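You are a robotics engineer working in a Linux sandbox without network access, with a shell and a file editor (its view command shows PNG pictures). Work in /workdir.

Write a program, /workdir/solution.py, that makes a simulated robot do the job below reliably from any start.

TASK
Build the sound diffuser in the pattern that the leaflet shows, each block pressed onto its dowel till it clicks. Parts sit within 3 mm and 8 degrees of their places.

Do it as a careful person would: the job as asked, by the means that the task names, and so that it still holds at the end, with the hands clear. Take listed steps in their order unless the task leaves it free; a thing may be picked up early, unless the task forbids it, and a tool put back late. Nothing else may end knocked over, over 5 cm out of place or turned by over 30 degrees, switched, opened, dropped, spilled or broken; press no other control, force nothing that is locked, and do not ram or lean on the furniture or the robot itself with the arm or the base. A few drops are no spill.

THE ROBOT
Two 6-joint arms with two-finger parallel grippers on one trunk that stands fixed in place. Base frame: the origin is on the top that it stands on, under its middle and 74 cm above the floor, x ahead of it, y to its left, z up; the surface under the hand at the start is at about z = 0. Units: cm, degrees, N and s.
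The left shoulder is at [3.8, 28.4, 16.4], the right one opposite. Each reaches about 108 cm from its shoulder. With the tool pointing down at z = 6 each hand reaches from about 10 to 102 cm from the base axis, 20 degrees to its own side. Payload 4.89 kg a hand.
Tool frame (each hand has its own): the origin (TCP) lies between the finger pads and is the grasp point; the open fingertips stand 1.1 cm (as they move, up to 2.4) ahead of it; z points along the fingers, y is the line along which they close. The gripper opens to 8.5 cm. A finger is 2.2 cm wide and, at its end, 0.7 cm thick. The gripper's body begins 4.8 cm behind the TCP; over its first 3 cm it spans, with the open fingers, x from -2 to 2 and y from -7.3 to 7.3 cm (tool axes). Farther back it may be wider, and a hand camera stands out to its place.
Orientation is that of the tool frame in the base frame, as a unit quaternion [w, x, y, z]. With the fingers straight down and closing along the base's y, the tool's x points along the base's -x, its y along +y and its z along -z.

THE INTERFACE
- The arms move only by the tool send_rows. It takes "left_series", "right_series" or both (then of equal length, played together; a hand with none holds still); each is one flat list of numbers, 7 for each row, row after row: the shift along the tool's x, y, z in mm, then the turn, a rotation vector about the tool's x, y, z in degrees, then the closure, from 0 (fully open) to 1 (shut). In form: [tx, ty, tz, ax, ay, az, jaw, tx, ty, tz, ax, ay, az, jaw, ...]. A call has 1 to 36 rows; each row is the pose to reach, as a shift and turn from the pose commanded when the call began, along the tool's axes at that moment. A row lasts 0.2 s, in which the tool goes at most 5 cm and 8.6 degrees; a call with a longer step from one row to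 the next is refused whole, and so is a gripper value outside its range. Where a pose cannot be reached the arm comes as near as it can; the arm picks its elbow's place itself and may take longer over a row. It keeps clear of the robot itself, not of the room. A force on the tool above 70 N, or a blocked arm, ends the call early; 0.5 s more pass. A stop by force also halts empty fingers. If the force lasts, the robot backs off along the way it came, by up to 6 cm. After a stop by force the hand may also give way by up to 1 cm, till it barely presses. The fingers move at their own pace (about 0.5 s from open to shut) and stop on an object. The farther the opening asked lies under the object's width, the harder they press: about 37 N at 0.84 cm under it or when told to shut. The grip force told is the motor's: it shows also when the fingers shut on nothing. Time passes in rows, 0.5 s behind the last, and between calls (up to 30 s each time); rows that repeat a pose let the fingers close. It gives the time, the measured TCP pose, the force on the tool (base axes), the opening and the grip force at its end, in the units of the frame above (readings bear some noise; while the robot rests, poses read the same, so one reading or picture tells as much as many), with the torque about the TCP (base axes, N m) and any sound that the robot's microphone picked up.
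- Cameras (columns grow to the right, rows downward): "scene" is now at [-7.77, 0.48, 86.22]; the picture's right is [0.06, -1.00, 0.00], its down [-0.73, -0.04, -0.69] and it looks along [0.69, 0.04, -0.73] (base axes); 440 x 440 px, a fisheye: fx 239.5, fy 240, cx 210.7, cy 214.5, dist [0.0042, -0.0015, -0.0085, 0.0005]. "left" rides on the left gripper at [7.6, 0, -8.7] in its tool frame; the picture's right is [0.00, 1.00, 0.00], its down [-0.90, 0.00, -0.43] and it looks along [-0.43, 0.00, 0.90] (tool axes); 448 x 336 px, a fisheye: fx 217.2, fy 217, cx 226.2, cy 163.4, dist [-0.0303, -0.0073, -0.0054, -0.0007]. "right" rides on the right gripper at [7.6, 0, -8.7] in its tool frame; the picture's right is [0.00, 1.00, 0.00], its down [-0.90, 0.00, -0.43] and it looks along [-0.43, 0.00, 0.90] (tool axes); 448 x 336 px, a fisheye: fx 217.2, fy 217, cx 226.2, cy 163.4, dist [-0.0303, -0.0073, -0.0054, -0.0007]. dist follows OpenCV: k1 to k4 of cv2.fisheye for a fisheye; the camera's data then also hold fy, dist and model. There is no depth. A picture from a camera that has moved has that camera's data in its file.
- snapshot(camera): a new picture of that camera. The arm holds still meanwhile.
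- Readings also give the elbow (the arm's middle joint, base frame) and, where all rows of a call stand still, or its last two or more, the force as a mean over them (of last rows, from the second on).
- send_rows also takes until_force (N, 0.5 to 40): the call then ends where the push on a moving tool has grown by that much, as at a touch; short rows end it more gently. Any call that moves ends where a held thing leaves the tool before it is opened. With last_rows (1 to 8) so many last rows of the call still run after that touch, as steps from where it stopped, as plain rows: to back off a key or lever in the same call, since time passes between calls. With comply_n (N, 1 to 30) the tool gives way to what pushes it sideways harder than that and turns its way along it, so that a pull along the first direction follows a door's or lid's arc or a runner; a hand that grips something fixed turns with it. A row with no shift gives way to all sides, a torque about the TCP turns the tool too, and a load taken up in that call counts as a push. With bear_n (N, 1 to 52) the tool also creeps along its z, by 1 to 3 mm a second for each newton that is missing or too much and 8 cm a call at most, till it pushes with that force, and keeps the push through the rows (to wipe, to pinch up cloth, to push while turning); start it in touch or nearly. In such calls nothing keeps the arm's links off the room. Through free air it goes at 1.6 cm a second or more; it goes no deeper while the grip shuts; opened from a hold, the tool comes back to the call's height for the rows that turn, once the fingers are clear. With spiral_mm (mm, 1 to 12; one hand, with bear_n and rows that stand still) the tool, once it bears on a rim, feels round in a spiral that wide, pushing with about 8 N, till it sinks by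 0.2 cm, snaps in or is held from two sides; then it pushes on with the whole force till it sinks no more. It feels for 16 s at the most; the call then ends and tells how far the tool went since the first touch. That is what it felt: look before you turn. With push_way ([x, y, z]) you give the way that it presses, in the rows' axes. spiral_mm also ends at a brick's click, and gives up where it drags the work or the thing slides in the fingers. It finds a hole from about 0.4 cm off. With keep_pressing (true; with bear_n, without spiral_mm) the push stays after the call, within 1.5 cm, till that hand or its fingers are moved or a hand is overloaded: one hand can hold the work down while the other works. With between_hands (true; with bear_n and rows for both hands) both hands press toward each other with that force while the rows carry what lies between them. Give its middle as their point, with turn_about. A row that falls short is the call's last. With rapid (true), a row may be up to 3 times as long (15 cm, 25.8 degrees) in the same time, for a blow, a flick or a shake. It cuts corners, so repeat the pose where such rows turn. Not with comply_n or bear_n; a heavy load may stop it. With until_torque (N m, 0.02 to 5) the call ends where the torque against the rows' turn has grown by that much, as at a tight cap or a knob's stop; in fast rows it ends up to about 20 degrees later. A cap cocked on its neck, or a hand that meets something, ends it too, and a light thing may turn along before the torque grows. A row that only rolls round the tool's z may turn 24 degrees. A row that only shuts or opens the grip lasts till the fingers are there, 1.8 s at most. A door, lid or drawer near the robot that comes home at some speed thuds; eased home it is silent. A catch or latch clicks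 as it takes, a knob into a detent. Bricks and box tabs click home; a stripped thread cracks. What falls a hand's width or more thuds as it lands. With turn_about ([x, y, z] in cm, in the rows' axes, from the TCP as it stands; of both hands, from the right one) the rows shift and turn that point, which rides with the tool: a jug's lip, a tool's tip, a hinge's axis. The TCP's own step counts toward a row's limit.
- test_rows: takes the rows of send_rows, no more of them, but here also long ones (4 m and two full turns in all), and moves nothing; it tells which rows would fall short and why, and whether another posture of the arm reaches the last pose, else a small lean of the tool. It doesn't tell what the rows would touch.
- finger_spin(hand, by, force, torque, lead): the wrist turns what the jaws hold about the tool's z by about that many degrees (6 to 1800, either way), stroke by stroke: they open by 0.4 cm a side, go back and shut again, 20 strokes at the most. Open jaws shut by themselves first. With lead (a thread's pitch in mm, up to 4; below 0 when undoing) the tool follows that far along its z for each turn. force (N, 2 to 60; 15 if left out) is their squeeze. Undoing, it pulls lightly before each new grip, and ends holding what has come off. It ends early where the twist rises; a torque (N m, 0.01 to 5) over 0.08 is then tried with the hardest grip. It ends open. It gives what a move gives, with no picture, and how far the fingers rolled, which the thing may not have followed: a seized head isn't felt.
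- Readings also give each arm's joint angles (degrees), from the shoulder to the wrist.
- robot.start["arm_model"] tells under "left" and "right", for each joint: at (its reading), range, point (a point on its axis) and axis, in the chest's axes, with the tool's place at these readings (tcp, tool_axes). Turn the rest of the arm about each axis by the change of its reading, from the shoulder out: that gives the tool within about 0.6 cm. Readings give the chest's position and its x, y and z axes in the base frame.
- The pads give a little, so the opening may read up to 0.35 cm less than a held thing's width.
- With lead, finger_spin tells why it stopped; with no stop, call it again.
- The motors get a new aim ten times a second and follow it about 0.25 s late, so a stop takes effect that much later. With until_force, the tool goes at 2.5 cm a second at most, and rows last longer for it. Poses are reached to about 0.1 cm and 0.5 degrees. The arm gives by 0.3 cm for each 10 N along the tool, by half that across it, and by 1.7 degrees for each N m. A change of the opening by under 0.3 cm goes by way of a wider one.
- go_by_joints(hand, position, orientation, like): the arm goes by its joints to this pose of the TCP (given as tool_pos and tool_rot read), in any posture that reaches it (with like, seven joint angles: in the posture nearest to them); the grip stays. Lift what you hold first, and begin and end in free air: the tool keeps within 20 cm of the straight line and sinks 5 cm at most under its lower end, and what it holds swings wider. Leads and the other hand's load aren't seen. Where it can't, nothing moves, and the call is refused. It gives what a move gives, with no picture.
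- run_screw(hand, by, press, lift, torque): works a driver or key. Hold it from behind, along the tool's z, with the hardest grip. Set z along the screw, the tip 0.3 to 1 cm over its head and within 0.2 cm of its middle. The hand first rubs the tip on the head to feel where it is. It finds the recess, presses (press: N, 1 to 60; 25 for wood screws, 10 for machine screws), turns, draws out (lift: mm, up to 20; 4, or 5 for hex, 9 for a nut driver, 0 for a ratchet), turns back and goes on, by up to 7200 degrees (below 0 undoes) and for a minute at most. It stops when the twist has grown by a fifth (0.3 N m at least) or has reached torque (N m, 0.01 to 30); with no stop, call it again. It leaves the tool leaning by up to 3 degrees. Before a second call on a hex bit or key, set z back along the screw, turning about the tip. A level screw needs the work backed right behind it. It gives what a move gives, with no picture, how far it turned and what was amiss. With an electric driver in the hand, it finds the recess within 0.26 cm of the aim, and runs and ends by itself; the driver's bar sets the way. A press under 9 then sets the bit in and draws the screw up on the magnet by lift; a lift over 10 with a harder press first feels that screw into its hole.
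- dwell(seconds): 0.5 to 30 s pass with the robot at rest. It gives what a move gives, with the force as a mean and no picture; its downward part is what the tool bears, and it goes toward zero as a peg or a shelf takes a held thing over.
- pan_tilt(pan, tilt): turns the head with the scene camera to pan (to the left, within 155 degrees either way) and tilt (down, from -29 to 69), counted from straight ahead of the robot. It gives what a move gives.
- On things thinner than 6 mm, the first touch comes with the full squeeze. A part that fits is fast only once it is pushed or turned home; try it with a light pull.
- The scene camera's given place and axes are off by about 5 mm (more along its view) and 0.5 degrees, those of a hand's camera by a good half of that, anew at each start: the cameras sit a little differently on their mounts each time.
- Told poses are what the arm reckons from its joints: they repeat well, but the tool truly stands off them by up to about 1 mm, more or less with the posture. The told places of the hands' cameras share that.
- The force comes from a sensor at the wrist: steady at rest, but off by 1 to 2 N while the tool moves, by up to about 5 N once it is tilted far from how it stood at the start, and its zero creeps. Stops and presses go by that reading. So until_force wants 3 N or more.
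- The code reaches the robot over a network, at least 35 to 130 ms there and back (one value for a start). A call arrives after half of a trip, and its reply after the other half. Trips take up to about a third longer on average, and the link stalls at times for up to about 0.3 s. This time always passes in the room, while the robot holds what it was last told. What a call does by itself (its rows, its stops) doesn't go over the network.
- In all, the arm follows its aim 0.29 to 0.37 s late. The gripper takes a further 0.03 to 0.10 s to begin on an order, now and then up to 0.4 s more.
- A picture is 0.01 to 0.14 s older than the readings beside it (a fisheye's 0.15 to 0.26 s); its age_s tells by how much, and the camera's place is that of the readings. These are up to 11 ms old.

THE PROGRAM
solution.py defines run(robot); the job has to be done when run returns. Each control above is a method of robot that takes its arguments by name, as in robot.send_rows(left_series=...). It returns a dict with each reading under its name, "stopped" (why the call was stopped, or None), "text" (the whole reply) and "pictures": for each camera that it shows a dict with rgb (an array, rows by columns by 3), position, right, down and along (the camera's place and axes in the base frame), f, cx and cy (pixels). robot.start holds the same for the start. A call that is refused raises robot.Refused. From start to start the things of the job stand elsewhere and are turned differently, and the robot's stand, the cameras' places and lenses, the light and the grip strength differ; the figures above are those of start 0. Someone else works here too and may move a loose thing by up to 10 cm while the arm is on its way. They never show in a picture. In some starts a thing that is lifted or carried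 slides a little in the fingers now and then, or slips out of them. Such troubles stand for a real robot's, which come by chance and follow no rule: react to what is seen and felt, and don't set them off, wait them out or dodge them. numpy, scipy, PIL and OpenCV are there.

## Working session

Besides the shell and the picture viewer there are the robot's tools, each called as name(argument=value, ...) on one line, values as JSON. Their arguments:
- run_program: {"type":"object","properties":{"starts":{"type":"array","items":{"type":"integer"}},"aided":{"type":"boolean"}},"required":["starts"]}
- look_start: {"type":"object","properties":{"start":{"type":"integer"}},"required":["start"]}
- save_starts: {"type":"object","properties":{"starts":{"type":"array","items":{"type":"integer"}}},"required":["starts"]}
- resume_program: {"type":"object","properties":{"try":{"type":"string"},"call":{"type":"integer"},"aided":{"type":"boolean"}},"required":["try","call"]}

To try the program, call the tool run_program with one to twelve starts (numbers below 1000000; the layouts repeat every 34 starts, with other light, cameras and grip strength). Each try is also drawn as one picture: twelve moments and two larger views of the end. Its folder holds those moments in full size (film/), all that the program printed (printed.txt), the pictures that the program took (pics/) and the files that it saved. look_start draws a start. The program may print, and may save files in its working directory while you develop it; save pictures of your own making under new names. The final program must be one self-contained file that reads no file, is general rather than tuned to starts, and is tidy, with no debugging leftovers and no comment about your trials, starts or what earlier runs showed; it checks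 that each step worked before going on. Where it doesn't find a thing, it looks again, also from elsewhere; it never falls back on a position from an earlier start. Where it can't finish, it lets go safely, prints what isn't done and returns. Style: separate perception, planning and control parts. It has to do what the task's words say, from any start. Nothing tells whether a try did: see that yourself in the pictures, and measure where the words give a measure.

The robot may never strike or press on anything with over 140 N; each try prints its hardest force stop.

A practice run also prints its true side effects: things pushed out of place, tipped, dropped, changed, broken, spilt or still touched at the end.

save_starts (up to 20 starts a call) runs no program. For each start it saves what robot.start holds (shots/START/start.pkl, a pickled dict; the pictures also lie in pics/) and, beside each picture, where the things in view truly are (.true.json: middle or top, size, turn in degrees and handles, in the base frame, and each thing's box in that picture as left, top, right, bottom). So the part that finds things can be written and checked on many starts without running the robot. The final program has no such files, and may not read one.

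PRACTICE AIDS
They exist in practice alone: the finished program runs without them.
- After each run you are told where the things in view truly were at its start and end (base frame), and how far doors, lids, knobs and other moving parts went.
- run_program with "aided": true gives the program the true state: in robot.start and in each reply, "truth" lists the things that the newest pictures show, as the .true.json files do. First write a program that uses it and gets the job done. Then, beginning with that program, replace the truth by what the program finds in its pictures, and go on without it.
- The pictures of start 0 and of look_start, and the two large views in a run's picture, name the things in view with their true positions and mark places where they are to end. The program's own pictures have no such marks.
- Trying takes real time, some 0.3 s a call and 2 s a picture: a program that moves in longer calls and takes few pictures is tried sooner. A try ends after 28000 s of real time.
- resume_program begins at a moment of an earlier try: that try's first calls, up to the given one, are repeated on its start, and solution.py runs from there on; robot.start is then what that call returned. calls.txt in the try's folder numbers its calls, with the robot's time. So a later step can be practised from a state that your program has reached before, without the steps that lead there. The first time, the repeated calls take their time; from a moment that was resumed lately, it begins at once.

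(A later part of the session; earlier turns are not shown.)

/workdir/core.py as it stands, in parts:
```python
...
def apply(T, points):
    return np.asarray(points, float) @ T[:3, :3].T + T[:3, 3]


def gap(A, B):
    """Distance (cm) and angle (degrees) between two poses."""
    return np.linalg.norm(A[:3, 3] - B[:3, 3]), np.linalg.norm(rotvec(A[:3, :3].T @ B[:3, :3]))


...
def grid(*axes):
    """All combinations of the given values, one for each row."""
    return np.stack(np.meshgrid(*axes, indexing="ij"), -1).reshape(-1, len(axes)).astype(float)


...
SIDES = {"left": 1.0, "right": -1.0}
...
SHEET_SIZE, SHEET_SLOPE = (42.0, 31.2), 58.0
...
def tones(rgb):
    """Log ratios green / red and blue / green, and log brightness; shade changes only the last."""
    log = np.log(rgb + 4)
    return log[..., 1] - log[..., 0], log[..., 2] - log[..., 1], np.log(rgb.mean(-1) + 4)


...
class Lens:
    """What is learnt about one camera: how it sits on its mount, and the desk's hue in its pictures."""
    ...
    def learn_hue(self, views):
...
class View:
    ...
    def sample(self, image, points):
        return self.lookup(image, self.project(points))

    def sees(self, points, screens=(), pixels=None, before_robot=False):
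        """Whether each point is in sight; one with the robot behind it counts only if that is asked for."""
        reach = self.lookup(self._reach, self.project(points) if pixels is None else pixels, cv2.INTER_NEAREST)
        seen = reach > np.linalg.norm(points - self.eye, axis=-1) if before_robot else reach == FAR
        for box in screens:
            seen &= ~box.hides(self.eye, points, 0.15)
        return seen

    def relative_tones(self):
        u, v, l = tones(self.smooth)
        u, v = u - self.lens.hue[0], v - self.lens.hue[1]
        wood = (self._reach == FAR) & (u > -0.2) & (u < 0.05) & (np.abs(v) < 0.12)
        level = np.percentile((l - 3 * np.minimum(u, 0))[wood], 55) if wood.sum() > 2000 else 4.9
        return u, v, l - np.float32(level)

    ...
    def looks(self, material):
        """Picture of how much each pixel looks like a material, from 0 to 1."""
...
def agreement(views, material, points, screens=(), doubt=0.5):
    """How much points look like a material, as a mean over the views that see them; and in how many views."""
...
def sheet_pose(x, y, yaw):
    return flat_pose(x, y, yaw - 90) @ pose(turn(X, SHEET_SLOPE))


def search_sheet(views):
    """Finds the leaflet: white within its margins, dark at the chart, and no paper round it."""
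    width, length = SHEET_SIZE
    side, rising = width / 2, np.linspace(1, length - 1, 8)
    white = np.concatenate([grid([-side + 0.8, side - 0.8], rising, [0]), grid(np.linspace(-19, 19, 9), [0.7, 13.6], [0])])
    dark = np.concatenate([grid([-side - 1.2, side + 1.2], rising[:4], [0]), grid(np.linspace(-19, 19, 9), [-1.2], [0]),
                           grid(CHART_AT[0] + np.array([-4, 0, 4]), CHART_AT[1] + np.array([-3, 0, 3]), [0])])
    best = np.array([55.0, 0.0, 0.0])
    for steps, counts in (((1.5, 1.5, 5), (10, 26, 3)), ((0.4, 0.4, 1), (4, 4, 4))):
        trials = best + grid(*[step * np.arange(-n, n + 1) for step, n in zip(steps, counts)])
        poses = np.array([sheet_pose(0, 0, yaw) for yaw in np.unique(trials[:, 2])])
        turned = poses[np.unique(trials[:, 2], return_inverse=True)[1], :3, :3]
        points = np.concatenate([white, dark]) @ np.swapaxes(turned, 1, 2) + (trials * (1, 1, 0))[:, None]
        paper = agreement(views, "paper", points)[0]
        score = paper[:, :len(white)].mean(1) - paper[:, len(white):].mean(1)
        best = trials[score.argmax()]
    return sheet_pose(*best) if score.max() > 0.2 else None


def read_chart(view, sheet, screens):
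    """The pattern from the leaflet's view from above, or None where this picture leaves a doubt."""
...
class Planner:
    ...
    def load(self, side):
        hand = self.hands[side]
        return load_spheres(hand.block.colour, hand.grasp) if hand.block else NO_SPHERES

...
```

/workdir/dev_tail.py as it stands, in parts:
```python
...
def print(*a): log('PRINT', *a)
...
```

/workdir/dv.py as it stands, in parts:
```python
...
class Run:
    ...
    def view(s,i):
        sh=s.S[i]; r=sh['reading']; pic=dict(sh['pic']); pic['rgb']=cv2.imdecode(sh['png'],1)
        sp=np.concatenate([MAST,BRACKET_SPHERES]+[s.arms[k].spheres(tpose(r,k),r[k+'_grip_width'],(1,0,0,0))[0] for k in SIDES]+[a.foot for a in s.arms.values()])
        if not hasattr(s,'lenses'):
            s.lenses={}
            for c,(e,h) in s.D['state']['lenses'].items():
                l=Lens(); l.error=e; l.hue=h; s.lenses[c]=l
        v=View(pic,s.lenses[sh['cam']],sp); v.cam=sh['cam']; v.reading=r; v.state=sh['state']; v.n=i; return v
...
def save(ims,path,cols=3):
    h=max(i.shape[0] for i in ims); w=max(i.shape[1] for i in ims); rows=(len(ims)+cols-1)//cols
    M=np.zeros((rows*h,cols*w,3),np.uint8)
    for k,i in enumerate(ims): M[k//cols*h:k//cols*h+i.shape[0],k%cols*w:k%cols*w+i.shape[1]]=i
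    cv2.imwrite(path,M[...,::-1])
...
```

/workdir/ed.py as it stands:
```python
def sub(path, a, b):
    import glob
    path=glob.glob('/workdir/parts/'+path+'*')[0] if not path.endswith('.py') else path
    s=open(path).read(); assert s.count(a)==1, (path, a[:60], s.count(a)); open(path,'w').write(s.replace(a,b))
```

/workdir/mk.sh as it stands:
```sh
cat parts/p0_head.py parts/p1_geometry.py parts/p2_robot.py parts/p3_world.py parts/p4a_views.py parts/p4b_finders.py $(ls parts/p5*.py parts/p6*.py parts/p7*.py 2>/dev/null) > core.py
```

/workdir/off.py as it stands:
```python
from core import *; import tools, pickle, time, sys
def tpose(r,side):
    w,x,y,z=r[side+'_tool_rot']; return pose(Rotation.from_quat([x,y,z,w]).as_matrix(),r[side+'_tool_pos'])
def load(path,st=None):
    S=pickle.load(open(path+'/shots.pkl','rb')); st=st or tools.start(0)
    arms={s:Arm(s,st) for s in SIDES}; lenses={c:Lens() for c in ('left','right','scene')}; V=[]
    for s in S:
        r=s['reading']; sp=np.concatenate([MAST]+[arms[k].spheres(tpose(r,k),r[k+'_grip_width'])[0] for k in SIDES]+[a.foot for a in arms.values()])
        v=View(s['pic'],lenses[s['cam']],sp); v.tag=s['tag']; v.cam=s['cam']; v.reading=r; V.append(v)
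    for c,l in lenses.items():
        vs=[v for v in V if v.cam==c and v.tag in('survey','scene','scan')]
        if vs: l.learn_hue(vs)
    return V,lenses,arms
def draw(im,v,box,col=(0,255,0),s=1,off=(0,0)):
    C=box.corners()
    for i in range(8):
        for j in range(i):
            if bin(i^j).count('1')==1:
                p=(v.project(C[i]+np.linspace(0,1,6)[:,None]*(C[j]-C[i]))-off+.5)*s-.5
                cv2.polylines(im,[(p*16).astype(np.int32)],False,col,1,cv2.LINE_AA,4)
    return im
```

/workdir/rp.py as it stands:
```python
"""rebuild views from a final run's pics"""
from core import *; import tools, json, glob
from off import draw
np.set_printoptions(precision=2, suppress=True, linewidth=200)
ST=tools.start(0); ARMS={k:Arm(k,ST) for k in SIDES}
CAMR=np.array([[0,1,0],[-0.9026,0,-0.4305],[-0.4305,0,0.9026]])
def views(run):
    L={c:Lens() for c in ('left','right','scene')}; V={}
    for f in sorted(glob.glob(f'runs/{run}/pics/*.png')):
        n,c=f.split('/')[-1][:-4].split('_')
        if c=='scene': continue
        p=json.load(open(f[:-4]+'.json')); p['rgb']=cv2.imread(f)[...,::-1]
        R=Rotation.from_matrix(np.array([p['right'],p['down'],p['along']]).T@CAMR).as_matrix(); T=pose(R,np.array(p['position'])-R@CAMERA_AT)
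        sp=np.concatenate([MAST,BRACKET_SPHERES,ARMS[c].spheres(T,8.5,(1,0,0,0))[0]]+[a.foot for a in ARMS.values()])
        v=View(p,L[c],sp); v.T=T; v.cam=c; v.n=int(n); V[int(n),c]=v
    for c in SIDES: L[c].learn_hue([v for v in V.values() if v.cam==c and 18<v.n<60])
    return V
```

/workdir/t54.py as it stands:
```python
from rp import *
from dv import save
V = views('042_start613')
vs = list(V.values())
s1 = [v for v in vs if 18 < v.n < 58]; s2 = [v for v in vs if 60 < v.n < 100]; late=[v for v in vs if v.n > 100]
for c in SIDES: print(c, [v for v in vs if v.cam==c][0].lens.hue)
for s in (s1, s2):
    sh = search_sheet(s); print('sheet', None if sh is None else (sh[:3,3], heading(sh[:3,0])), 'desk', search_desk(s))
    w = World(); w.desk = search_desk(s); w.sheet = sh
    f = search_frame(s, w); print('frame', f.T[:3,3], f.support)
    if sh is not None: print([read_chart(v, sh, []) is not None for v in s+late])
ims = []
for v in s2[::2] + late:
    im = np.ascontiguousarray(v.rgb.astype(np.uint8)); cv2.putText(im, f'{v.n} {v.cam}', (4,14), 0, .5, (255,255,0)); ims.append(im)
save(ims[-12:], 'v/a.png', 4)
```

View /workdir/v/a.png

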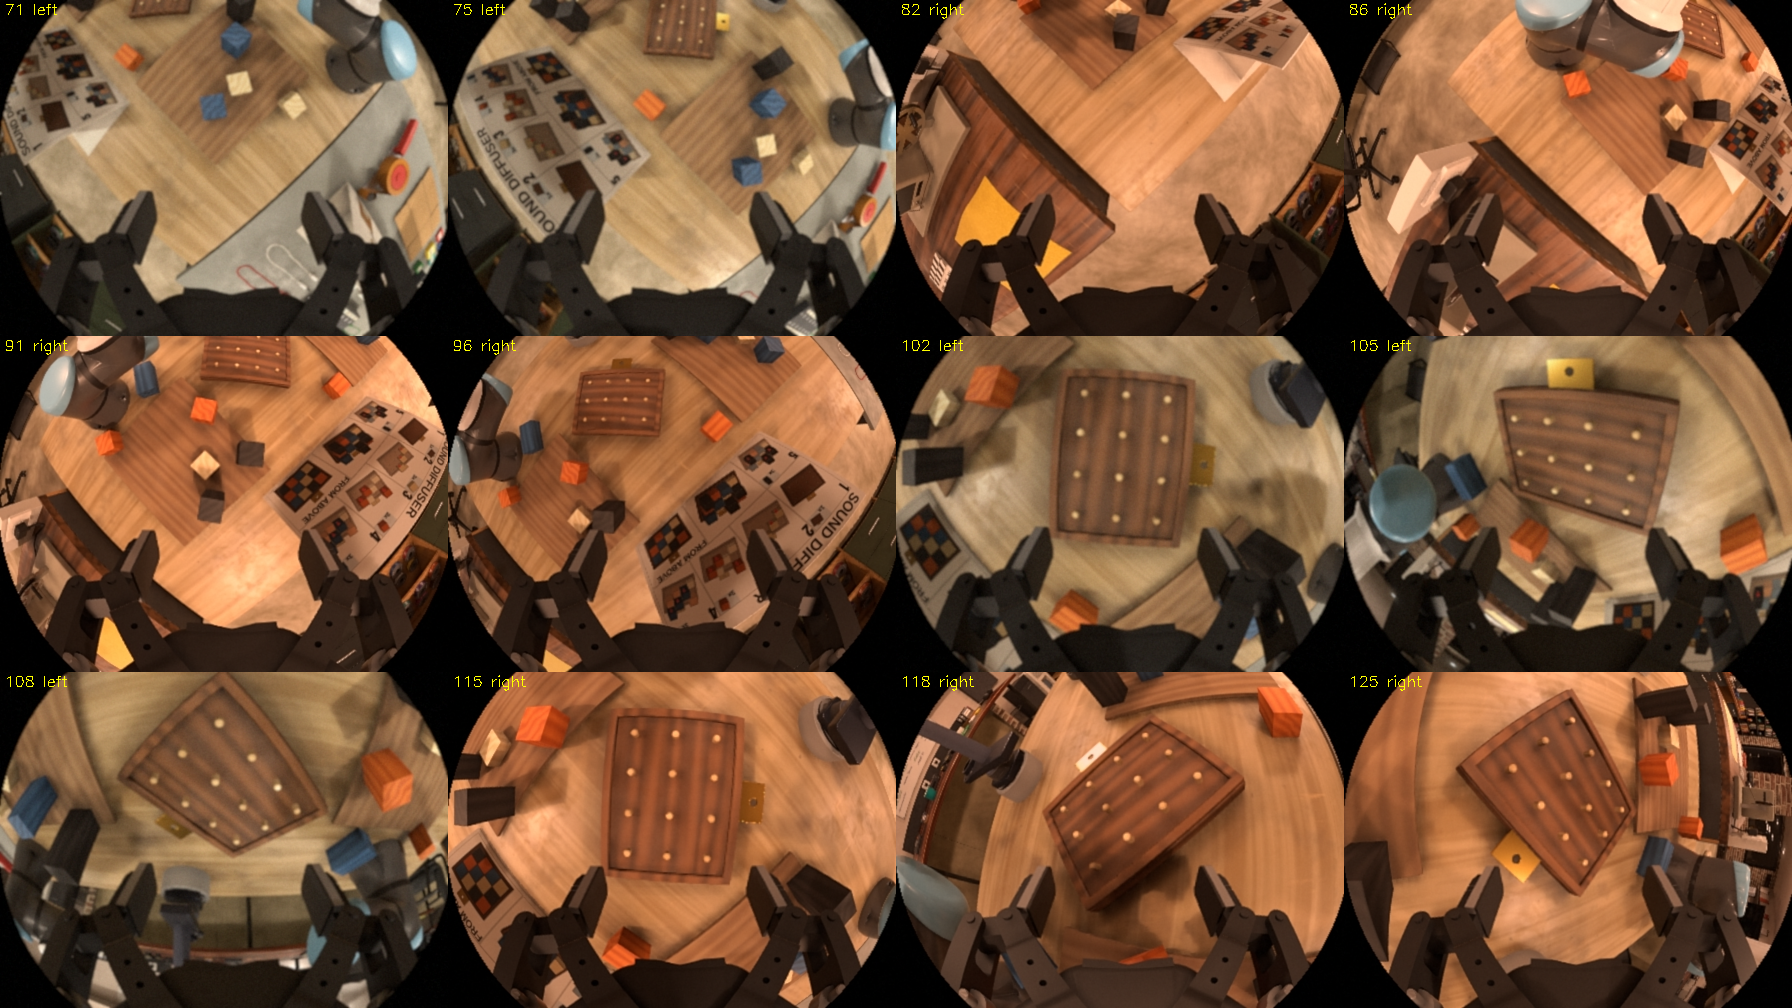

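```bash
cd /workdir; grep -n "def sheet_pose" -A4 parts/p4b_finders*; cat > t55.py <<'E'
from rp import *
import dv, sys
width, length = SHEET_SIZE
side, rising = width / 2, np.linspace(1, length - 1, 8)
white = np.concatenate([grid([-side + 0.8, side - 0.8], rising, [0]), grid(np.linspace(-19, 19, 9), [0.7, 13.6], [0])])
def stats(vs, sh):
    out = []
    for v in vs:
        P = apply(sh, white); ok = v.sees(P) & ((v.eye - P) @ sh[:3,2] > 10)
        if ok.sum() < 10: continue
        u, vv, l = v.relative_tones()
        out.append([np.median(v.sample(x.astype(np.float32), P)[ok]) for x in (u, vv, l, u+vv, v.looks('paper'))])
    return np.median(out, 0), len(out)
V = views('042_start613'); vs = [v for v in V.values() if 18 < v.n < 100]
sh = sheet_pose(62.5-8.27, -10.5, -1)
print(sh)
for c in SIDES: print('613', c, stats([v for v in vs if v.cam==c], sh))
for d in sorted(glob.glob('runs/03[2-8]*/dev.pkl')):
    R = dv.Run(d.split('/')[1]); sh = R.D['state']['sheet']
    vs = [R.view(i) for i in range(4, 22)]
    print(d.split('/')[1], *[stats([v for v in vs if v.cam==c], sh)[0] for c in SIDES])
E
timeout 570 python3 t55.py
```

```text
113:def sheet_pose(x, y, yaw):
114-    return flat_pose(x, y, yaw - 90) @ pose(turn(X, SHEET_SLOPE))
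115-
116-
117-def search_sheet(views):
[[ -0.02   0.53  -0.85  54.23]
 [ -1.    -0.01   0.01 -10.5 ]
 [  0.     0.85   0.53   0.  ]
 [  0.     0.     0.     1.  ]]
613 left (array([ 0.06,  0.14, -0.3 ,  0.18,  0.79], dtype=float32), 11)
613 right (array([-0.02, -0.03, -0.22, -0.05,  0.  ], dtype=float32), 14)
032_start103 [ 0.06  0.15 -0.08  0.22  0.95] [ 0.05  0.13 -0.17  0.18  0.86]
032_start119 [0.09 0.18 0.15 0.27 0.99] [ 0.06  0.15 -0.16  0.21  0.86]
032_start120 [0.09 0.19 0.22 0.27 0.99] [ 0.08  0.18 -0.03  0.25  0.94]
032_start121 [ 0.08  0.16 -0.12  0.24  0.97] [ 0.06  0.16 -0.18  0.22  0.94]
032_start122 [ 0.08  0.18 -0.01  0.26  0.98] [ 0.08  0.16 -0.06  0.23  0.97]
032_start123 [0.1  0.2  0.06 0.3  0.99] [ 0.07  0.17 -0.18  0.22  0.94]
032_start124 [0.09 0.18 0.01 0.26 0.98] [ 0.07  0.17 -0.12  0.24  0.96]
032_start125 [ 0.07  0.16 -0.09  0.23  0.97] [ 0.07  0.16 -0.07  0.22  0.96]
032_start127 [0.08 0.17 0.03 0.25 0.98] [ 0.07  0.17 -0.04  0.25  0.98]
032_start128 [0.1  0.18 0.07 0.27 0.98] [ 0.05  0.15 -0.19  0.19  0.88]
032_start129 [ 0.07  0.15 -0.13  0.22  0.95] [ 0.06  0.16 -0.16  0.21  0.94]
032_start130 [0.07 0.17 0.09 0.24 0.98] [ 0.06  0.15 -0.01  0.22  0.95]
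033_start131 [0.09 0.17 0.08 0.26 0.98] [ 0.07  0.16 -0.19  0.23  0.94]
033_start132 [0.08 0.19 0.18 0.27 0.99] [ 0.06  0.17 -0.02  0.23  0.97]
033_start133 [0.13 0.24 0.4  0.37 1.  ] [0.08 0.18 0.05 0.26 0.98]
033_start134 [ 0.07  0.14 -0.07  0.21  0.93] [ 0.06  0.16 -0.15  0.22  0.93]
033_start135 [0.11 0.22 0.16 0.32 1.  ] [ 0.07  0.18 -0.06  0.25  0.97]
033_start136 [0.09 0.19 0.26 0.28 0.99] [0.07 0.17 0.02 0.25 0.98]
033_start137 [ 0.03  0.13 -0.34  0.16  0.7 ] [ 0.04  0.13 -0.19  0.17  0.75]
033_start138 [ 0.04  0.12 -0.05  0.16  0.75] [ 0.04  0.13 -0.14  0.17  0.76]
033_start139 [0.09 0.18 0.12 0.27 0.97] [ 0.06  0.14 -0.09  0.21  0.94]
033_start141 [ 0.08  0.16 -0.07  0.24  0.97] [ 0.07  0.15 -0.16  0.22  0.93]
033_start142 [0.09 0.18 0.08 0.26 0.99] [ 0.06  0.15 -0.2   0.21  0.92]
033_start143 [0.08 0.18 0.22 0.26 0.99] [0.07 0.16 0.06 0.24 0.97]
034_start133 [0.13 0.24 0.4  0.37 1.  ] [0.08 0.18 0.04 0.26 0.98]
034_start135 [0.1  0.22 0.14 0.32 1.  ] [ 0.07  0.18 -0.06  0.25  0.97]
034_start144 [0.1  0.19 0.12 0.29 0.99] [ 0.06  0.16 -0.1   0.23  0.95]
034_start145 [0.11 0.21 0.32 0.32 1.  ] [ 0.06  0.16 -0.34  0.22  0.84]
034_start146 [0.09 0.18 0.08 0.27 0.98] [0.08 0.16 0.08 0.23 0.97]
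034_start147 [0.09 0.18 0.16 0.28 0.99] [0.08 0.18 0.2  0.27 0.99]
034_start148 [0.1  0.19 0.13 0.3  1.  ] [ 0.06  0.15 -0.18  0.21  0.93]
034_start149 [0.08 0.17 0.28 0.25 0.98] [ 0.07  0.16 -0.01  0.23  0.95]
034_start150 [ 0.03  0.12 -0.27  0.16  0.77] [ 0.07  0.13 -0.07  0.19  0.81]
034_start151 [0.1  0.19 0.25 0.29 0.99] [ 0.09  0.18 -0.01  0.27  0.95]
034_start152 [ 0.07  0.17 -0.06  0.24  0.96] [ 0.07  0.15 -0.16  0.22  0.92]
034_start153 [0.1  0.19 0.31 0.3  1.  ] [ 0.06  0.14 -0.21  0.2   0.9 ]
035_start154 [0.09 0.19 0.17 0.28 0.99] [ 0.06  0.15 -0.08  0.21  0.94]
035_start155 [0.08 0.16 0.04 0.24 0.97] [ 0.07  0.16 -0.14  0.24  0.96]
035_start156 [0.08 0.17 0.02 0.26 0.97] [0.1  0.19 0.27 0.29 0.99]
035_start157 [0.1  0.2  0.3  0.29 0.99] [ 0.09  0.2  -0.02  0.29  0.99]
035_start158 [0.09 0.19 0.13 0.28 0.99] [ 0.07  0.16 -0.06  0.22  0.96]
035_start159 [ 0.04  0.13 -0.17  0.17  0.82] [0.08 0.17 0.07 0.25 0.98]
035_start161 [0.11 0.23 0.17 0.34 1.  ] [0.1  0.2  0.13 0.3  1.  ]
035_start162 [0.11 0.23 0.31 0.33 1.  ] [ 0.04  0.15 -0.24  0.19  0.82]
035_start163 [ 0.07  0.16 -0.1   0.23  0.97] [ 0.06  0.14 -0.14  0.2   0.89]
035_start164 [0.08 0.18 0.01 0.26 0.98] [ 0.05  0.15 -0.07  0.2   0.91]
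035_start165 [0.1  0.19 0.18 0.29 1.  ] [ 0.07  0.17 -0.12  0.23  0.95]
035_start166 [0.1  0.19 0.13 0.28 0.99] [0.09 0.18 0.06 0.27 0.99]
036_start143 [0.08 0.17 0.19 0.25 0.98] [0.08 0.17 0.1  0.25 0.98]
036_start157 [0.1  0.2  0.33 0.31 1.  ] [ 0.08  0.19 -0.09  0.27  0.98]
036_start158 [0.09 0.18 0.12 0.28 0.99] [ 0.07  0.16 -0.07  0.23  0.96]
036_start161 [0.1  0.22 0.1  0.32 0.99] [0.09 0.2  0.07 0.29 0.99]
037_start167 [0.13 0.24 0.32 0.36 1.  ] [0.11 0.21 0.34 0.33 1.  ]
037_start168 [0.1  0.18 0.14 0.28 0.99] [0.09 0.18 0.03 0.26 0.99]
037_start169 [0.08 0.17 0.13 0.25 0.98] [ 0.06  0.15 -0.06  0.2   0.91]
037_start170 [0.09 0.19 0.23 0.28 0.99] [0.07 0.17 0.01 0.24 0.97]
038_start171 [ 0.04  0.13 -0.19  0.16  0.76] [ 0.05  0.14 -0.17  0.19  0.86]
038_start172 [ 0.07  0.16 -0.03  0.23  0.97] [ 0.05  0.14 -0.13  0.19  0.86]
038_start173 [ 0.06  0.13 -0.09  0.19  0.89] [ 0.07  0.15 -0.16  0.22  0.96]
038_start175 [ 0.06  0.14 -0.17  0.2   0.89] [ 0.06  0.13 -0.13  0.19  0.82]
038_start176 [0.08 0.17 0.   0.26 0.98] [ 0.06  0.15 -0.21  0.22  0.93]
038_start177 [0.08 0.18 0.09 0.26 0.98] [ 0.06  0.16 -0.34  0.24  0.81]
038_start178 [0.09 0.19 0.1  0.27 0.99] [ 0.07  0.16 -0.12  0.22  0.95]
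038_start179 [0.07 0.17 0.04 0.24 0.97] [0.06 0.16 0.04 0.22 0.96]
038_start180 [0.09 0.19 0.12 0.27 0.99] [0.07 0.16 0.08 0.24 0.98]
038_start181 [0.08 0.17 0.18 0.25 0.97] [0.07 0.15 0.15 0.22 0.92]
038_start182 [0.09 0.17 0.07 0.25 0.98] [ 0.05  0.14 -0.23  0.19  0.86]
038_start183 [0.1  0.18 0.08 0.28 0.99] [ 0.04  0.14 -0.24  0.19  0.81]
```

```bash
cd /workdir; cat > t56.py <<'E'
from rp import *
import dv, pickle
V = views('042_start613')
spots = grid(np.arange(8, 70, 1.5), np.arange(-50, 50, 1.5), [0])
ims=[]
for c, rng in (('left',(18,58)),('right',(18,58)),('right',(60,100)),('right',(-1,18))):
    vs = [v for v in V.values() if v.cam==c and rng[0] < v.n < rng[1]]
    u, v, l = tones(np.concatenate([w.sample(w.smooth, spots)[w.sees(spots)] for w in vs]))
    H = np.histogram2d(v, u, bins=[np.arange(-0.8,0.1,0.01), np.arange(-0.8,0.1,0.01)])[0]
    im = cv2.applyColorMap((255*np.sqrt(H/H.max())).astype(np.uint8), cv2.COLORMAP_JET)[...,::-1]
    im = np.ascontiguousarray(cv2.resize(im, None, fx=4, fy=4, interpolation=0))
    px = lambda a,b: (int((a+.8)*400), int((b+.8)*400))
    cv2.rectangle(im, px(-.42,-.55), px(-.03,-.15), (255,255,255)); L=Lens(); L.learn_hue(vs); cv2.circle(im, px(*L.hue), 4, (255,0,255)); cv2.putText(im, f'{c} {rng}', (4,14),0,.5,(255,255,255))
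    ims.append(im); print(c, rng, L.hue, np.median(u), np.median(v))
dv.save(ims, 'v/a.png', 4)
H=[]
for d in sorted(glob.glob('runs/0[2-4]*/dev.pkl')):
    D=pickle.load(open(d,'rb'))
    for c,(e,h) in D['state']['lenses'].items(): H.append((*h, d.split('/')[1], c))
A=np.array([h[:2] for h in H]); print(len(A), 'mean', A.mean(0), 'sd', A.std(0)); 
for k in (0,1):
    o=np.argsort(A[:,k]); print([ (round(H[i][0],2), round(H[i][1],2), *H[i][2:]) for i in list(o[:6])+list(o[-6:])])
E
timeout 570 python3 t56.py
```

```text
left (18, 58) (-0.21760272979736328, -0.3639259338378906) -0.22642803 -0.3733816
right (18, 58) (-0.3614788055419922, -0.315792441368103) -0.45911574 -0.49840546
right (60, 100) (-0.3612823486328125, -0.3232293128967285) -0.45040464 -0.49307632
right (-1, 18) (-0.3821597099304199, -0.3493638038635254) -0.4496441 -0.49397326
456 mean [-0.19 -0.34] sd [0.03 0.04]
[(-0.29, -0.37, '038_start173', 'left'), (-0.29, -0.43, '032_start121', 'right'), (-0.27, -0.35, '034_start150', 'right'), (-0.27, -0.4, '028_start466', 'left'), (-0.26, -0.37, '035_start165', 'left'), (-0.26, -0.37, '032_start124', 'right'), (-0.11, -0.32, '033_start134', 'left'), (-0.11, -0.29, '041_start20', 'right'), (-0.11, -0.29, '040_start20', 'right'), (-0.1, -0.27, '030_start98', 'left'), (-0.1, -0.31, '030_start107', 'right'), (-0.09, -0.26, '022_start47', 'right')]
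[(-0.23, -0.44, '029_start95', 'left'), (-0.29, -0.43, '032_start121', 'right'), (-0.24, -0.42, '035_start162', 'left'), (-0.23, -0.42, '034_start135', 'scene'), (-0.23, -0.42, '033_start135', 'scene'), (-0.22, -0.42, '029_start95', 'scene'), (-0.13, -0.25, '023_start56', 'scene'), (-0.14, -0.25, '023_start60', 'scene'), (-0.16, -0.25, '022_start51', 'left'), (-0.13, -0.24, '040_start29', 'scene'), (-0.12, -0.24, '033_start132', 'scene'), (-0.13, -0.22, '033_start131', 'scene')]
```

View /workdir/v/a.png

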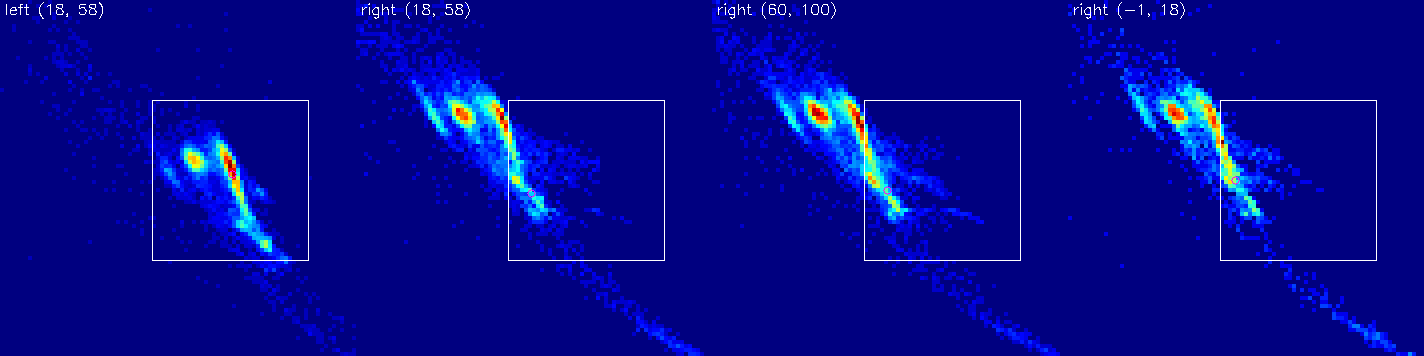

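```bash
cd /workdir; python3 - <<'E'
from ed import sub
sub('p4a', '''        wood = (u > -0.42) & (u < -0.03) & (v > -0.55) & (v < -0.15)
''', '''        wood = (np.abs(u - np.median(u)) < 0.2) & (np.abs(v - np.median(v)) < 0.2)
''')
E
sh mk.sh; cat > t57.py <<'E'
from rp import *
import dv
spots = grid(np.arange(8, 70, 1.5), np.arange(-50, 50, 1.5), [0])
def old(vs):
    u, v, _ = tones(np.concatenate([view.sample(view.smooth, spots)[view.sees(spots)] for view in vs]))
    wood = (u > -0.42) & (u < -0.03) & (v > -0.55) & (v < -0.15)
    desk = wood & (np.abs(u - np.percentile(u[wood], 68)) < 0.03)
    return np.array((float(np.median(u[desk])), float(np.median(v[desk]))))
D=[]
for d in sorted(glob.glob('runs/03[2-8]*/dev.pkl')):
    R = dv.Run(d.split('/')[1]); vs = [R.view(i) for i in range(0, 22)]
    for grp in (vs[:5], vs[5:]):
        for c in ('left','right','scene'):
            g = [v for v in grp if v.cam == c]
            if g:
                L = Lens(); L.learn_hue(g); D.append(np.array(L.hue) - old(g))
D=np.array(D); print(len(D), 'mean', D.mean(0).round(4).tolist(), 'max', np.abs(D).max(0).round(4).tolist())
E
timeout 570 python3 t57.py; python3 t54.py
```

```text
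408 mean [0.0007, 0.0021] max [0.0637, 0.0943]
left (-0.21781301498413086, -0.3646254539489746)
right (-0.43276524543762207, -0.4846470355987549)
sheet (array([ 52.8, -10.9,   0. ]), -90.999999999909) desk (np.float64(-68.5), np.float64(52.5))
frame [24.71 -8.87 -0.  ] 0.5963592580692497
[False, False, False, False, False, False, False, True, False, False, False, True, False, False, True, False, False, False, False, False, False, False]
sheet (array([ 52.4, -10.1,   0. ]), -90.999999999909) desk (np.float64(-68.0), np.float64(53.0))
frame [24.38 -8.3  -0.  ] 0.6851587370301817
[False, False, False, False, False, False, False, False, False, False, False, False, False, True, False, False, False, False, False, False, False, False]
```

save_starts(starts=[700,701,702,703,704,705,706,707,708,709,710,711,712,713,714,715,716,717,718,719])

```text
shots/700: start.pkl, pics/000_scene.true.json, pics/000_right.true.json, pics/000_left.true.json
shots/701: start.pkl, pics/000_scene.true.json, pics/000_right.true.json, pics/000_left.true.json
shots/702: start.pkl, pics/000_scene.true.json, pics/000_right.true.json, pics/000_left.true.json
shots/703: start.pkl, pics/000_scene.true.json, pics/000_right.true.json, pics/000_left.true.json
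shots/704: start.pkl, pics/000_scene.true.json, pics/000_right.true.json, pics/000_left.true.json
shots/705: start.pkl, pics/000_scene.true.json, pics/000_right.true.json, pics/000_left.true.json
shots/706: start.pkl, pics/000_scene.true.json, pics/000_right.true.json, pics/000_left.true.json
shots/707: start.pkl, pics/000_scene.true.json, pics/000_right.true.json, pics/000_left.true.json
shots/708: start.pkl, pics/000_scene.true.json, pics/000_right.true.json, pics/000_left.true.json
shots/709: start.pkl, pics/000_scene.true.json, pics/000_right.true.json, pics/000_left.true.json
shots/710: start.pkl, pics/000_scene.true.json, pics/000_right.true.json, pics/000_left.true.json
shots/711: start.pkl, pics/000_scene.true.json, pics/000_right.true.json, pics/000_left.true.json
shots/712: start.pkl, pics/000_scene.true.json, pics/000_right.true.json, pics/000_left.true.json
shots/713: start.pkl, pics/000_scene.true.json, pics/000_right.true.json, pics/000_left.true.json
shots/714: start.pkl, pics/000_scene.true.json, pics/000_right.true.json, pics/000_left.true.json
shots/715: start.pkl, pics/000_scene.true.json, pics/000_right.true.json, pics/000_left.true.json
shots/716: start.pkl, pics/000_scene.true.json, pics/000_right.true.json, pics/000_left.true.json
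shots/717: start.pkl, pics/000_scene.true.json, pics/000_right.true.json, pics/000_left.true.json
shots/718: start.pkl, pics/000_scene.true.json, pics/000_right.true.json, pics/000_left.true.json
shots/719: start.pkl, pics/000_scene.true.json, pics/000_right.true.json, pics/000_left.true.json
```

```bash
cd /workdir; cat > t58.py <<'E'
from rp import *
import dv, pickle
spots = grid(np.arange(8, 70, 1.5), np.arange(-50, 50, 1.5), [0])
S=[]
for d in sorted(glob.glob('runs/0[23]*/dev.pkl')):
    try: R = dv.Run(d.split('/')[1]); vs = [R.view(i) for i in range(0, 22)]
    except Exception as e: continue
    k = next((i for i,v in enumerate(vs) if v.cam=='scene'), None)
    if k is None: continue
    for gi, grp in enumerate((vs[:k+1], vs[k+1:k+17])):
        for c in ('left','right','scene'):
            g = [v for v in grp if v.cam == c]
            if g:
                px = np.concatenate([view.sample(view.smooth, spots)[view.sees(spots)] for view in g])
                S.append((d.split('/')[1], gi, c, px.astype(np.float16), R.D['state']['lenses'][c][1]))
pickle.dump(S, open('hues.pkl','wb')); print(len(S))
E
timeout 570 python3 t58.py; cat > t59.py <<'E'
from rp import *
import pickle
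S = pickle.load(open('hues.pkl','rb'))
def fin(u, v, wood):
    desk = wood & (np.abs(u - np.percentile(u[wood], 68)) < 0.03)
    return np.array((np.median(u[desk]), np.median(v[desk])))
def old(u, v): return fin(u, v, (u > -0.42) & (u < -0.03) & (v > -0.55) & (v < -0.15))
def new(u, v): return fin(u, v, (np.abs(u - np.median(u)) < 0.2) & (np.abs(v - np.median(v)) < 0.2))
if __name__ == '__main__':
  for name, gi, c, px, h in S:
    u, v, _ = tones(px.astype(np.float32)); a, b = old(u, v), new(u, v)
    if np.abs(a-b).max() > 0.012: print(name, gi, c, len(px), 'final', np.array(h), 'old', a, 'new', b)
E
python3 t59.py
```

```text
556
021_start63 0 scene 1214 final [-0.18 -0.25] old [-0.18 -0.26] new [-0.18 -0.25]
021_start63 1 left 16169 final [-0.2  -0.32] old [-0.2  -0.32] new [-0.19 -0.3 ]
022_start46 1 scene 2049 final [-0.2  -0.32] old [-0.2 -0.3] new [-0.19 -0.29]
022_start51 1 scene 2001 final [-0.15 -0.27] old [-0.15 -0.26] new [-0.14 -0.24]
022_start52 1 scene 2043 final [-0.22 -0.37] old [-0.21 -0.34] new [-0.21 -0.36]
023_start56 0 scene 1152 final [-0.13 -0.25] old [-0.14 -0.26] new [-0.09 -0.17]
023_start56 1 scene 1957 final [-0.13 -0.25] old [-0.13 -0.25] new [-0.12 -0.22]
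023_start57 1 scene 2034 final [-0.17 -0.3 ] old [-0.16 -0.28] new [-0.16 -0.27]
023_start60 0 scene 1202 final [-0.14 -0.25] old [-0.11 -0.2 ] new [-0.08 -0.16]
023_start60 1 scene 1958 final [-0.14 -0.25] old [-0.14 -0.27] new [-0.13 -0.23]
023_start65 0 scene 1732 final [-0.19 -0.27] old [-0.19 -0.28] new [-0.18 -0.25]
028_start92 1 scene 1878 final [-0.24 -0.38] old [-0.23 -0.34] new [-0.24 -0.36]
029_start88 1 scene 2024 final [-0.21 -0.31] old [-0.2 -0.3] new [-0.2  -0.28]
029_start89 0 scene 1116 final [-0.18 -0.29] old [-0.17 -0.28] new [-0.15 -0.24]
029_start91 1 scene 2008 final [-0.22 -0.37] old [-0.23 -0.37] new [-0.23 -0.38]
030_start102 0 scene 2367 final [-0.18 -0.28] old [-0.18 -0.28] new [-0.17 -0.26]
030_start102 1 scene 2048 final [-0.18 -0.28] old [-0.18 -0.27] new [-0.16 -0.23]
030_start103 1 right 6672 final [-0.16 -0.28] old [-0.16 -0.27] new [-0.15 -0.25]
030_start96 1 scene 2003 final [-0.16 -0.28] old [-0.15 -0.28] new [-0.15 -0.26]
031_start103 1 right 6501 final [-0.16 -0.29] old [-0.15 -0.27] new [-0.15 -0.26]
031_start110 1 scene 2019 final [-0.12 -0.29] old [-0.11 -0.27] new [-0.11 -0.25]
031_start113 1 scene 1960 final [-0.14 -0.3 ] old [-0.13 -0.26] new [-0.12 -0.23]
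032_start103 1 right 6502 final [-0.16 -0.29] old [-0.16 -0.27] new [-0.15 -0.26]
032_start121 1 right 6918 final [-0.29 -0.43] old [-0.28 -0.42] new [-0.29 -0.43]
032_start123 0 scene 2086 final [-0.2  -0.39] old [-0.2  -0.39] new [-0.2  -0.41]
032_start123 1 scene 1978 final [-0.2  -0.39] old [-0.2  -0.38] new [-0.2 -0.4]
033_start131 1 left 18624 final [-0.17 -0.29] old [-0.17 -0.29] new [-0.16 -0.28]
033_start131 1 scene 1968 final [-0.13 -0.22] old [-0.14 -0.23] new [-0.13 -0.21]
033_start132 1 scene 2001 final [-0.12 -0.24] old [-0.13 -0.27] new [-0.13 -0.25]
033_start137 1 right 6585 final [-0.22 -0.38] old [-0.21 -0.38] new [-0.22 -0.39]
033_start138 0 scene 1346 final [-0.15 -0.35] old [-0.15 -0.33] new [-0.14 -0.29]
033_start139 0 scene 1129 final [-0.19 -0.33] old [-0.18 -0.28] new [-0.17 -0.27]
033_start143 0 scene 1183 final [-0.18 -0.31] old [-0.17 -0.3 ] new [-0.16 -0.26]
034_start150 1 right 6690 final [-0.27 -0.35] old [-0.26 -0.32] new [-0.26 -0.34]
034_start152 1 right 7048 final [-0.19 -0.28] old [-0.18 -0.28] new [-0.17 -0.26]
035_start156 1 right 7604 final [-0.2  -0.32] old [-0.2  -0.31] new [-0.19 -0.3 ]
035_start159 0 scene 2090 final [-0.18 -0.38] old [-0.17 -0.36] new [-0.18 -0.39]
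035_start165 1 left 17331 final [-0.26 -0.37] old [-0.26 -0.37] new [-0.27 -0.39]
036_start143 0 scene 1183 final [-0.18 -0.31] old [-0.17 -0.3 ] new [-0.16 -0.26]
038_start172 0 scene 1154 final [-0.17 -0.31] old [-0.17 -0.32] new [-0.14 -0.23]
038_start172 1 right 7172 final [-0.18 -0.3 ] old [-0.17 -0.28] new [-0.16 -0.27]
038_start177 0 scene 1256 final [-0.22 -0.32] old [-0.2  -0.25] new [-0.19 -0.24]
038_start178 0 scene 1202 final [-0.14 -0.28] old [-0.14 -0.25] new [-0.07 -0.16]
038_start178 1 scene 2009 final [-0.14 -0.28] old [-0.14 -0.27] new [-0.14 -0.26]
038_start179 0 scene 1326 final [-0.14 -0.31] old [-0.13 -0.29] new [-0.12 -0.27]
```

```bash
cd /workdir; cat > t60.py <<'E'
from t59 import *
def mk(du, lo, hi, pct=50):
    def f(u, v):
        mu, mv = np.median(u), np.percentile(v, pct)
        return fin(u, v, (np.abs(u - mu) < du) & (v - mv > -lo) & (v - mv < hi))
    return f
def mode(du, lo, hi, h=0.05):
    def f(u, v):
        c = np.arange(-1, 0.4, 0.01); mv = c[(np.abs(v[:, None] - c) < h).sum(0).argmax()]
        mu = np.median(u[np.abs(v - mv) < h])
        return fin(u, v, (np.abs(u - mu) < du) & (v - mv > -lo) & (v - mv < hi))
    return f
E = {'old': old, 'new': new, 'm.2.2.15': mk(.2,.2,.15), 'm.2.2.12': mk(.2,.2,.12), 'p40': mk(.2,.2,.17,40), 'p35': mk(.2,.2,.18,35), 'p30': mk(.2,.2,.2,30), 'mode.2': mode(.2,.2,.2), 'mode.17': mode(.2,.2,.17), 'mode.14': mode(.2,.2,.14)}
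T = [(name, gi, c, *tones(px.astype(np.float32))[:2]) for name, gi, c, px, h in S]
ref = {(n, c): old(u, v) for n, gi, c, u, v in T if gi == 1}
np.set_printoptions(precision=3)
for k, f in E.items():
    out = []
    for gi_, cams in ((1, SIDES), (0, SIDES), (1, ['scene']), (0, ['scene'])):
        D = np.array([f(u, v) - ref[n, c] for n, gi, c, u, v in T if gi == gi_ and c in cams and (n, c) in ref])
        if len(D): out.append(f'n{len(D)} m{D.mean(0)} sd{D.std(0)} mx{np.abs(D).max(0)}')
    print(k, *out, sep='\n   ')
E
python3 t60.py
```

```text
old
   n278 m[0. 0.] sd[0. 0.] mx[0. 0.]
   n139 m[0. 0.] sd[0. 0.] mx[0. 0.]
   n139 m[ 0.001 -0.003] sd[0.011 0.027] mx[0.039 0.109]
new
   n278 m[0.    0.001] sd[0.003 0.005] mx[0.018 0.02 ]
   n139 m[0.001 0.003] sd[0.004 0.009] mx[0.024 0.043]
   n139 m[0.003 0.002] sd[0.015 0.033] mx[0.071 0.114]
m.2.2.15
   n278 m[-0.002 -0.004] sd[0.003 0.005] mx[0.024 0.028]
   n139 m[-0.003 -0.005] sd[0.004 0.009] mx[0.016 0.046]
   n139 m[-0.    -0.006] sd[0.014 0.03 ] mx[0.068 0.109]
m.2.2.12
   n278 m[-0.004 -0.007] sd[0.004 0.006] mx[0.026 0.037]
   n139 m[-0.005 -0.011] sd[0.005 0.011] mx[0.022 0.057]
   n139 m[-0.002 -0.011] sd[0.013 0.027] mx[0.059 0.099]
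p40
   n278 m[-0.002 -0.003] sd[0.003 0.005] mx[0.023 0.026]
   n139 m[-0.002 -0.005] sd[0.004 0.009] mx[0.015 0.043]
   n139 m[-0.    -0.006] sd[0.013 0.028] mx[0.059 0.101]
p35
   n278 m[-0.002 -0.003] sd[0.003 0.005] mx[0.023 0.026]
   n139 m[-0.002 -0.004] sd[0.004 0.009] mx[0.015 0.04 ]
   n139 m[-0.    -0.006] sd[0.013 0.028] mx[0.059 0.1  ]
p30
   n278 m[-0.001 -0.001] sd[0.003 0.005] mx[0.022 0.024]
   n139 m[-0.001 -0.002] sd[0.004 0.008] mx[0.013 0.032]
   n139 m[ 0.001 -0.003] sd[0.013 0.03 ] mx[0.063 0.108]
mode.2
   n278 m[-0.  0.] sd[0.003 0.005] mx[0.021 0.023]
   n139 m[-0.  0.] sd[0.003 0.008] mx[0.013 0.029]
   n139 m[ 0.002 -0.001] sd[0.014 0.032] mx[0.068 0.11 ]
mode.17
   n278 m[-0.002 -0.003] sd[0.003 0.005] mx[0.024 0.027]
   n139 m[-0.002 -0.005] sd[0.004 0.009] mx[0.015 0.046]
   n139 m[-0.    -0.006] sd[0.013 0.028] mx[0.065 0.106]
mode.14
   n278 m[-0.003 -0.006] sd[0.004 0.006] mx[0.027 0.034]
   n139 m[-0.005 -0.01 ] sd[0.006 0.014] mx[0.045 0.107]
   n139 m[-0.002 -0.011] sd[0.013 0.027] mx[0.065 0.105]
```

```bash
cd /workdir; cat > t61.py <<'E'
from rp import *
import dv, core, inspect
src = inspect.getsource(core.search_sheet).replace('return sheet_pose(*best) if score.max() > 0.2 else None', 'return sheet_pose(*best), score.max()').replace('def search_sheet', 'def ss')
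exec(src)
V = views('042_start613'); vs = list(V.values())
s1 = [v for v in vs if 18 < v.n < 58]; s2 = [v for v in vs if 60 < v.n < 100]
for s in (s1, s2): T, sc = ss(s); print('613 fixed', T[:3,3], sc)
[v for v in vs if v.cam=='right'][0].lens.hue = (-0.3615, -0.3158)
for s in (s1, s2): T, sc = ss(s); print('613 wrong hue', T[:3,3], sc)
out=[]
for d in sorted(glob.glob('runs/03[3-8]*/dev.pkl')):
    R = dv.Run(d.split('/')[1]); vs = [R.view(i) for i in range(0, 24)]
    k = next(i for i,v in enumerate(vs) if v.cam=='scene'); vs = vs[k+1:k+17]
    T, sc = ss(vs); out.append((round(float(sc),2), d.split('/')[1], sum(read_chart(v, T, []) is not None for v in vs), T[:2,3].round(1).tolist()))
out.sort(); print(*out[:12], out[len(out)//2], out[-1], sep='\n'); print('reads', np.bincount([o[2] for o in out]))
E
timeout 570 python3 t61.py
```

```text
613 fixed [ 52.8 -10.9   0. ] 0.4909328795154091
613 fixed [ 52.4 -10.1   0. ] 0.522683578616811
613 wrong hue [61.  38.6  0. ] 0.19849313706502703
613 wrong hue [64.4 40.2  0. ] 0.25696580628383514
(0.38, '034_start150', 3, [55.8, -25.1])
(0.41, '038_start175', 3, [56.1, -8.3])
(0.43, '033_start138', 1, [51.6, -10.2])
(0.44, '038_start173', 0, [58.0, -3.4])
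(0.5, '035_start159', 4, [57.3, -8.6])
(0.51, '033_start134', 4, [58.0, -10.9])
(0.51, '035_start163', 1, [57.3, -9.4])
(0.52, '033_start137', 6, [52.8, -10.1])
(0.55, '033_start139', 4, [58.0, -3.0])
(0.55, '033_start141', 2, [56.1, -7.9])
(0.55, '035_start155', 3, [57.3, -7.5])
(0.55, '038_start172', 1, [52.0, -10.1])
(0.63, '037_start168', 2, [58.0, -10.9])
(0.76, '037_start167', 5, [57.2, 9.7])
reads [ 1  4 11 11 16  9  3  0  1]
```

save_starts(starts=[720,721,722,723,724,725,726,727,728,729,730,731,732,733,734,735,736,737,738,739])

```text
shots/720: start.pkl, pics/000_scene.true.json, pics/000_right.true.json, pics/000_left.true.json
shots/721: start.pkl, pics/000_scene.true.json, pics/000_right.true.json, pics/000_left.true.json
shots/722: start.pkl, pics/000_scene.true.json, pics/000_right.true.json, pics/000_left.true.json
shots/723: start.pkl, pics/000_scene.true.json, pics/000_right.true.json, pics/000_left.true.json
shots/724: start.pkl, pics/000_scene.true.json, pics/000_right.true.json, pics/000_left.true.json
shots/725: start.pkl, pics/000_scene.true.json, pics/000_right.true.json, pics/000_left.true.json
shots/726: start.pkl, pics/000_scene.true.json, pics/000_right.true.json, pics/000_left.true.json
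shots/727: start.pkl, pics/000_scene.true.json, pics/000_right.true.json, pics/000_left.true.json
shots/728: start.pkl, pics/000_scene.true.json, pics/000_right.true.json, pics/000_left.true.json
shots/729: start.pkl, pics/000_scene.true.json, pics/000_right.true.json, pics/000_left.true.json
shots/730: start.pkl, pics/000_scene.true.json, pics/000_right.true.json, pics/000_left.true.json
shots/731: start.pkl, pics/000_scene.true.json, pics/000_right.true.json, pics/000_left.true.json
shots/732: start.pkl, pics/000_scene.true.json, pics/000_right.true.json, pics/000_left.true.json
shots/733: start.pkl, pics/000_scene.true.json, pics/000_right.true.json, pics/000_left.true.json
shots/734: start.pkl, pics/000_scene.true.json, pics/000_right.true.json, pics/000_left.true.json
shots/735: start.pkl, pics/000_scene.true.json, pics/000_right.true.json, pics/000_left.true.json
shots/736: start.pkl, pics/000_scene.true.json, pics/000_right.true.json, pics/000_left.true.json
shots/737: start.pkl, pics/000_scene.true.json, pics/000_right.true.json, pics/000_left.true.json
shots/738: start.pkl, pics/000_scene.true.json, pics/000_right.true.json, pics/000_left.true.json
shots/739: start.pkl, pics/000_scene.true.json, pics/000_right.true.json, pics/000_left.true.json
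```

```bash
cd /workdir; python3 - <<'E'
from ed import sub
sub('p4b', '''    """Finds the leaflet: white within its margins, dark at the chart, and no paper round it."""
''', '''    """Finds the leaflet: white within its margins, dark at the chart, and no paper round it. A legible chart settles it."""
''')
sub('p4b', '''    best = np.array([55.0, 0.0, 0.0])
    for steps, counts in (((1.5, 1.5, 5), (10, 26, 3)), ((0.4, 0.4, 1), (4, 4, 4))):
        trials = best + grid(*[step * np.arange(-n, n + 1) for step, n in zip(steps, counts)])
        poses = np.array([sheet_pose(0, 0, yaw) for yaw in np.unique(trials[:, 2])])
        turned = poses[np.unique(trials[:, 2], return_inverse=True)[1], :3, :3]
        points = np.concatenate([white, dark]) @ np.swapaxes(turned, 1, 2) + (trials * (1, 1, 0))[:, None]
        paper = agreement(views, "paper", points)[0]
        score = paper[:, :len(white)].mean(1) - paper[:, len(white):].mean(1)
        best = trials[score.argmax()]
    return sheet_pose(*best) if score.max() > 0.2 else None
''', '''
    def scan(middle, steps, counts):
        trials = middle + grid(*[step * np.arange(-n, n + 1) for step, n in zip(steps, counts)])
        yaws, which = np.unique(trials[:, 2], return_inverse=True)
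        turned = np.array([sheet_pose(0, 0, yaw)[:3, :3].T for yaw in yaws])[which]
        paper = agreement(views, "paper", np.concatenate([white, dark]) @ turned + (trials * (1, 1, 0))[:, None])[0]
        return trials, paper[:, :len(white)].mean(1) - paper[:, len(white):].mean(1)

    (places, merits), likeliest_sheet = scan((55, 0, 0), (1.5, 1.5, 5), (10, 26, 3)), None
    for _ in range(3):
        place = places[merits.argmax()]
        merits[np.abs(places[:, 1] - place[1]) < 8] = -1
        trials, scores = scan(place, (0.4, 0.4, 1), (4, 4, 4))
        sheet = sheet_pose(*trials[scores.argmax()])
        if any(read_chart(view, sheet, []) for view in views):
            return sheet
        if likeliest_sheet is None and scores.max() > 0.33:
            likeliest_sheet = sheet
    return likeliest_sheet
''')
E
sh mk.sh; cat > t61.py <<'E'
from rp import *
import dv, time
V = views('042_start613'); vs = list(V.values())
s1 = [v for v in vs if 18 < v.n < 58]; s2 = [v for v in vs if 60 < v.n < 100]
f = lambda T: None if T is None else T[:3,3]
for s in (s1, s2): t=time.process_time(); print('613 fixed', f(search_sheet(s)), time.process_time()-t)
[v for v in vs if v.cam=='right'][0].lens.hue = (-0.3615, -0.3158)
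for s in (s1, s2): t=time.process_time(); print('613 wrong hue', f(search_sheet(s)), time.process_time()-t)
out=[]
for d in sorted(glob.glob('runs/03[2-8]*/dev.pkl')):
    R = dv.Run(d.split('/')[1]); vs = [R.view(i) for i in range(0, 24)]
    k = next(i for i,v in enumerate(vs) if v.cam=='scene'); vs = vs[k+1:k+17]
    T = search_sheet(vs); out.append(99 if T is None else gap(T, R.D['state']['sheet'])[0])
print(np.sort(out)[::-1][:10], len(out))
E
timeout 570 python3 t61.py
```

```text
613 fixed [ 52.8 -10.9   0. ] 1.098346714
613 fixed [ 52.4 -10.1   0. ] 1.019515099
613 wrong hue [ 52.  -10.9   0. ] 1.0979383900000004
613 wrong hue None 1.344434926
[1.2  1.06 0.89 0.85 0.81 0.8  0.8  0.8  0.8  0.8 ] 68
```

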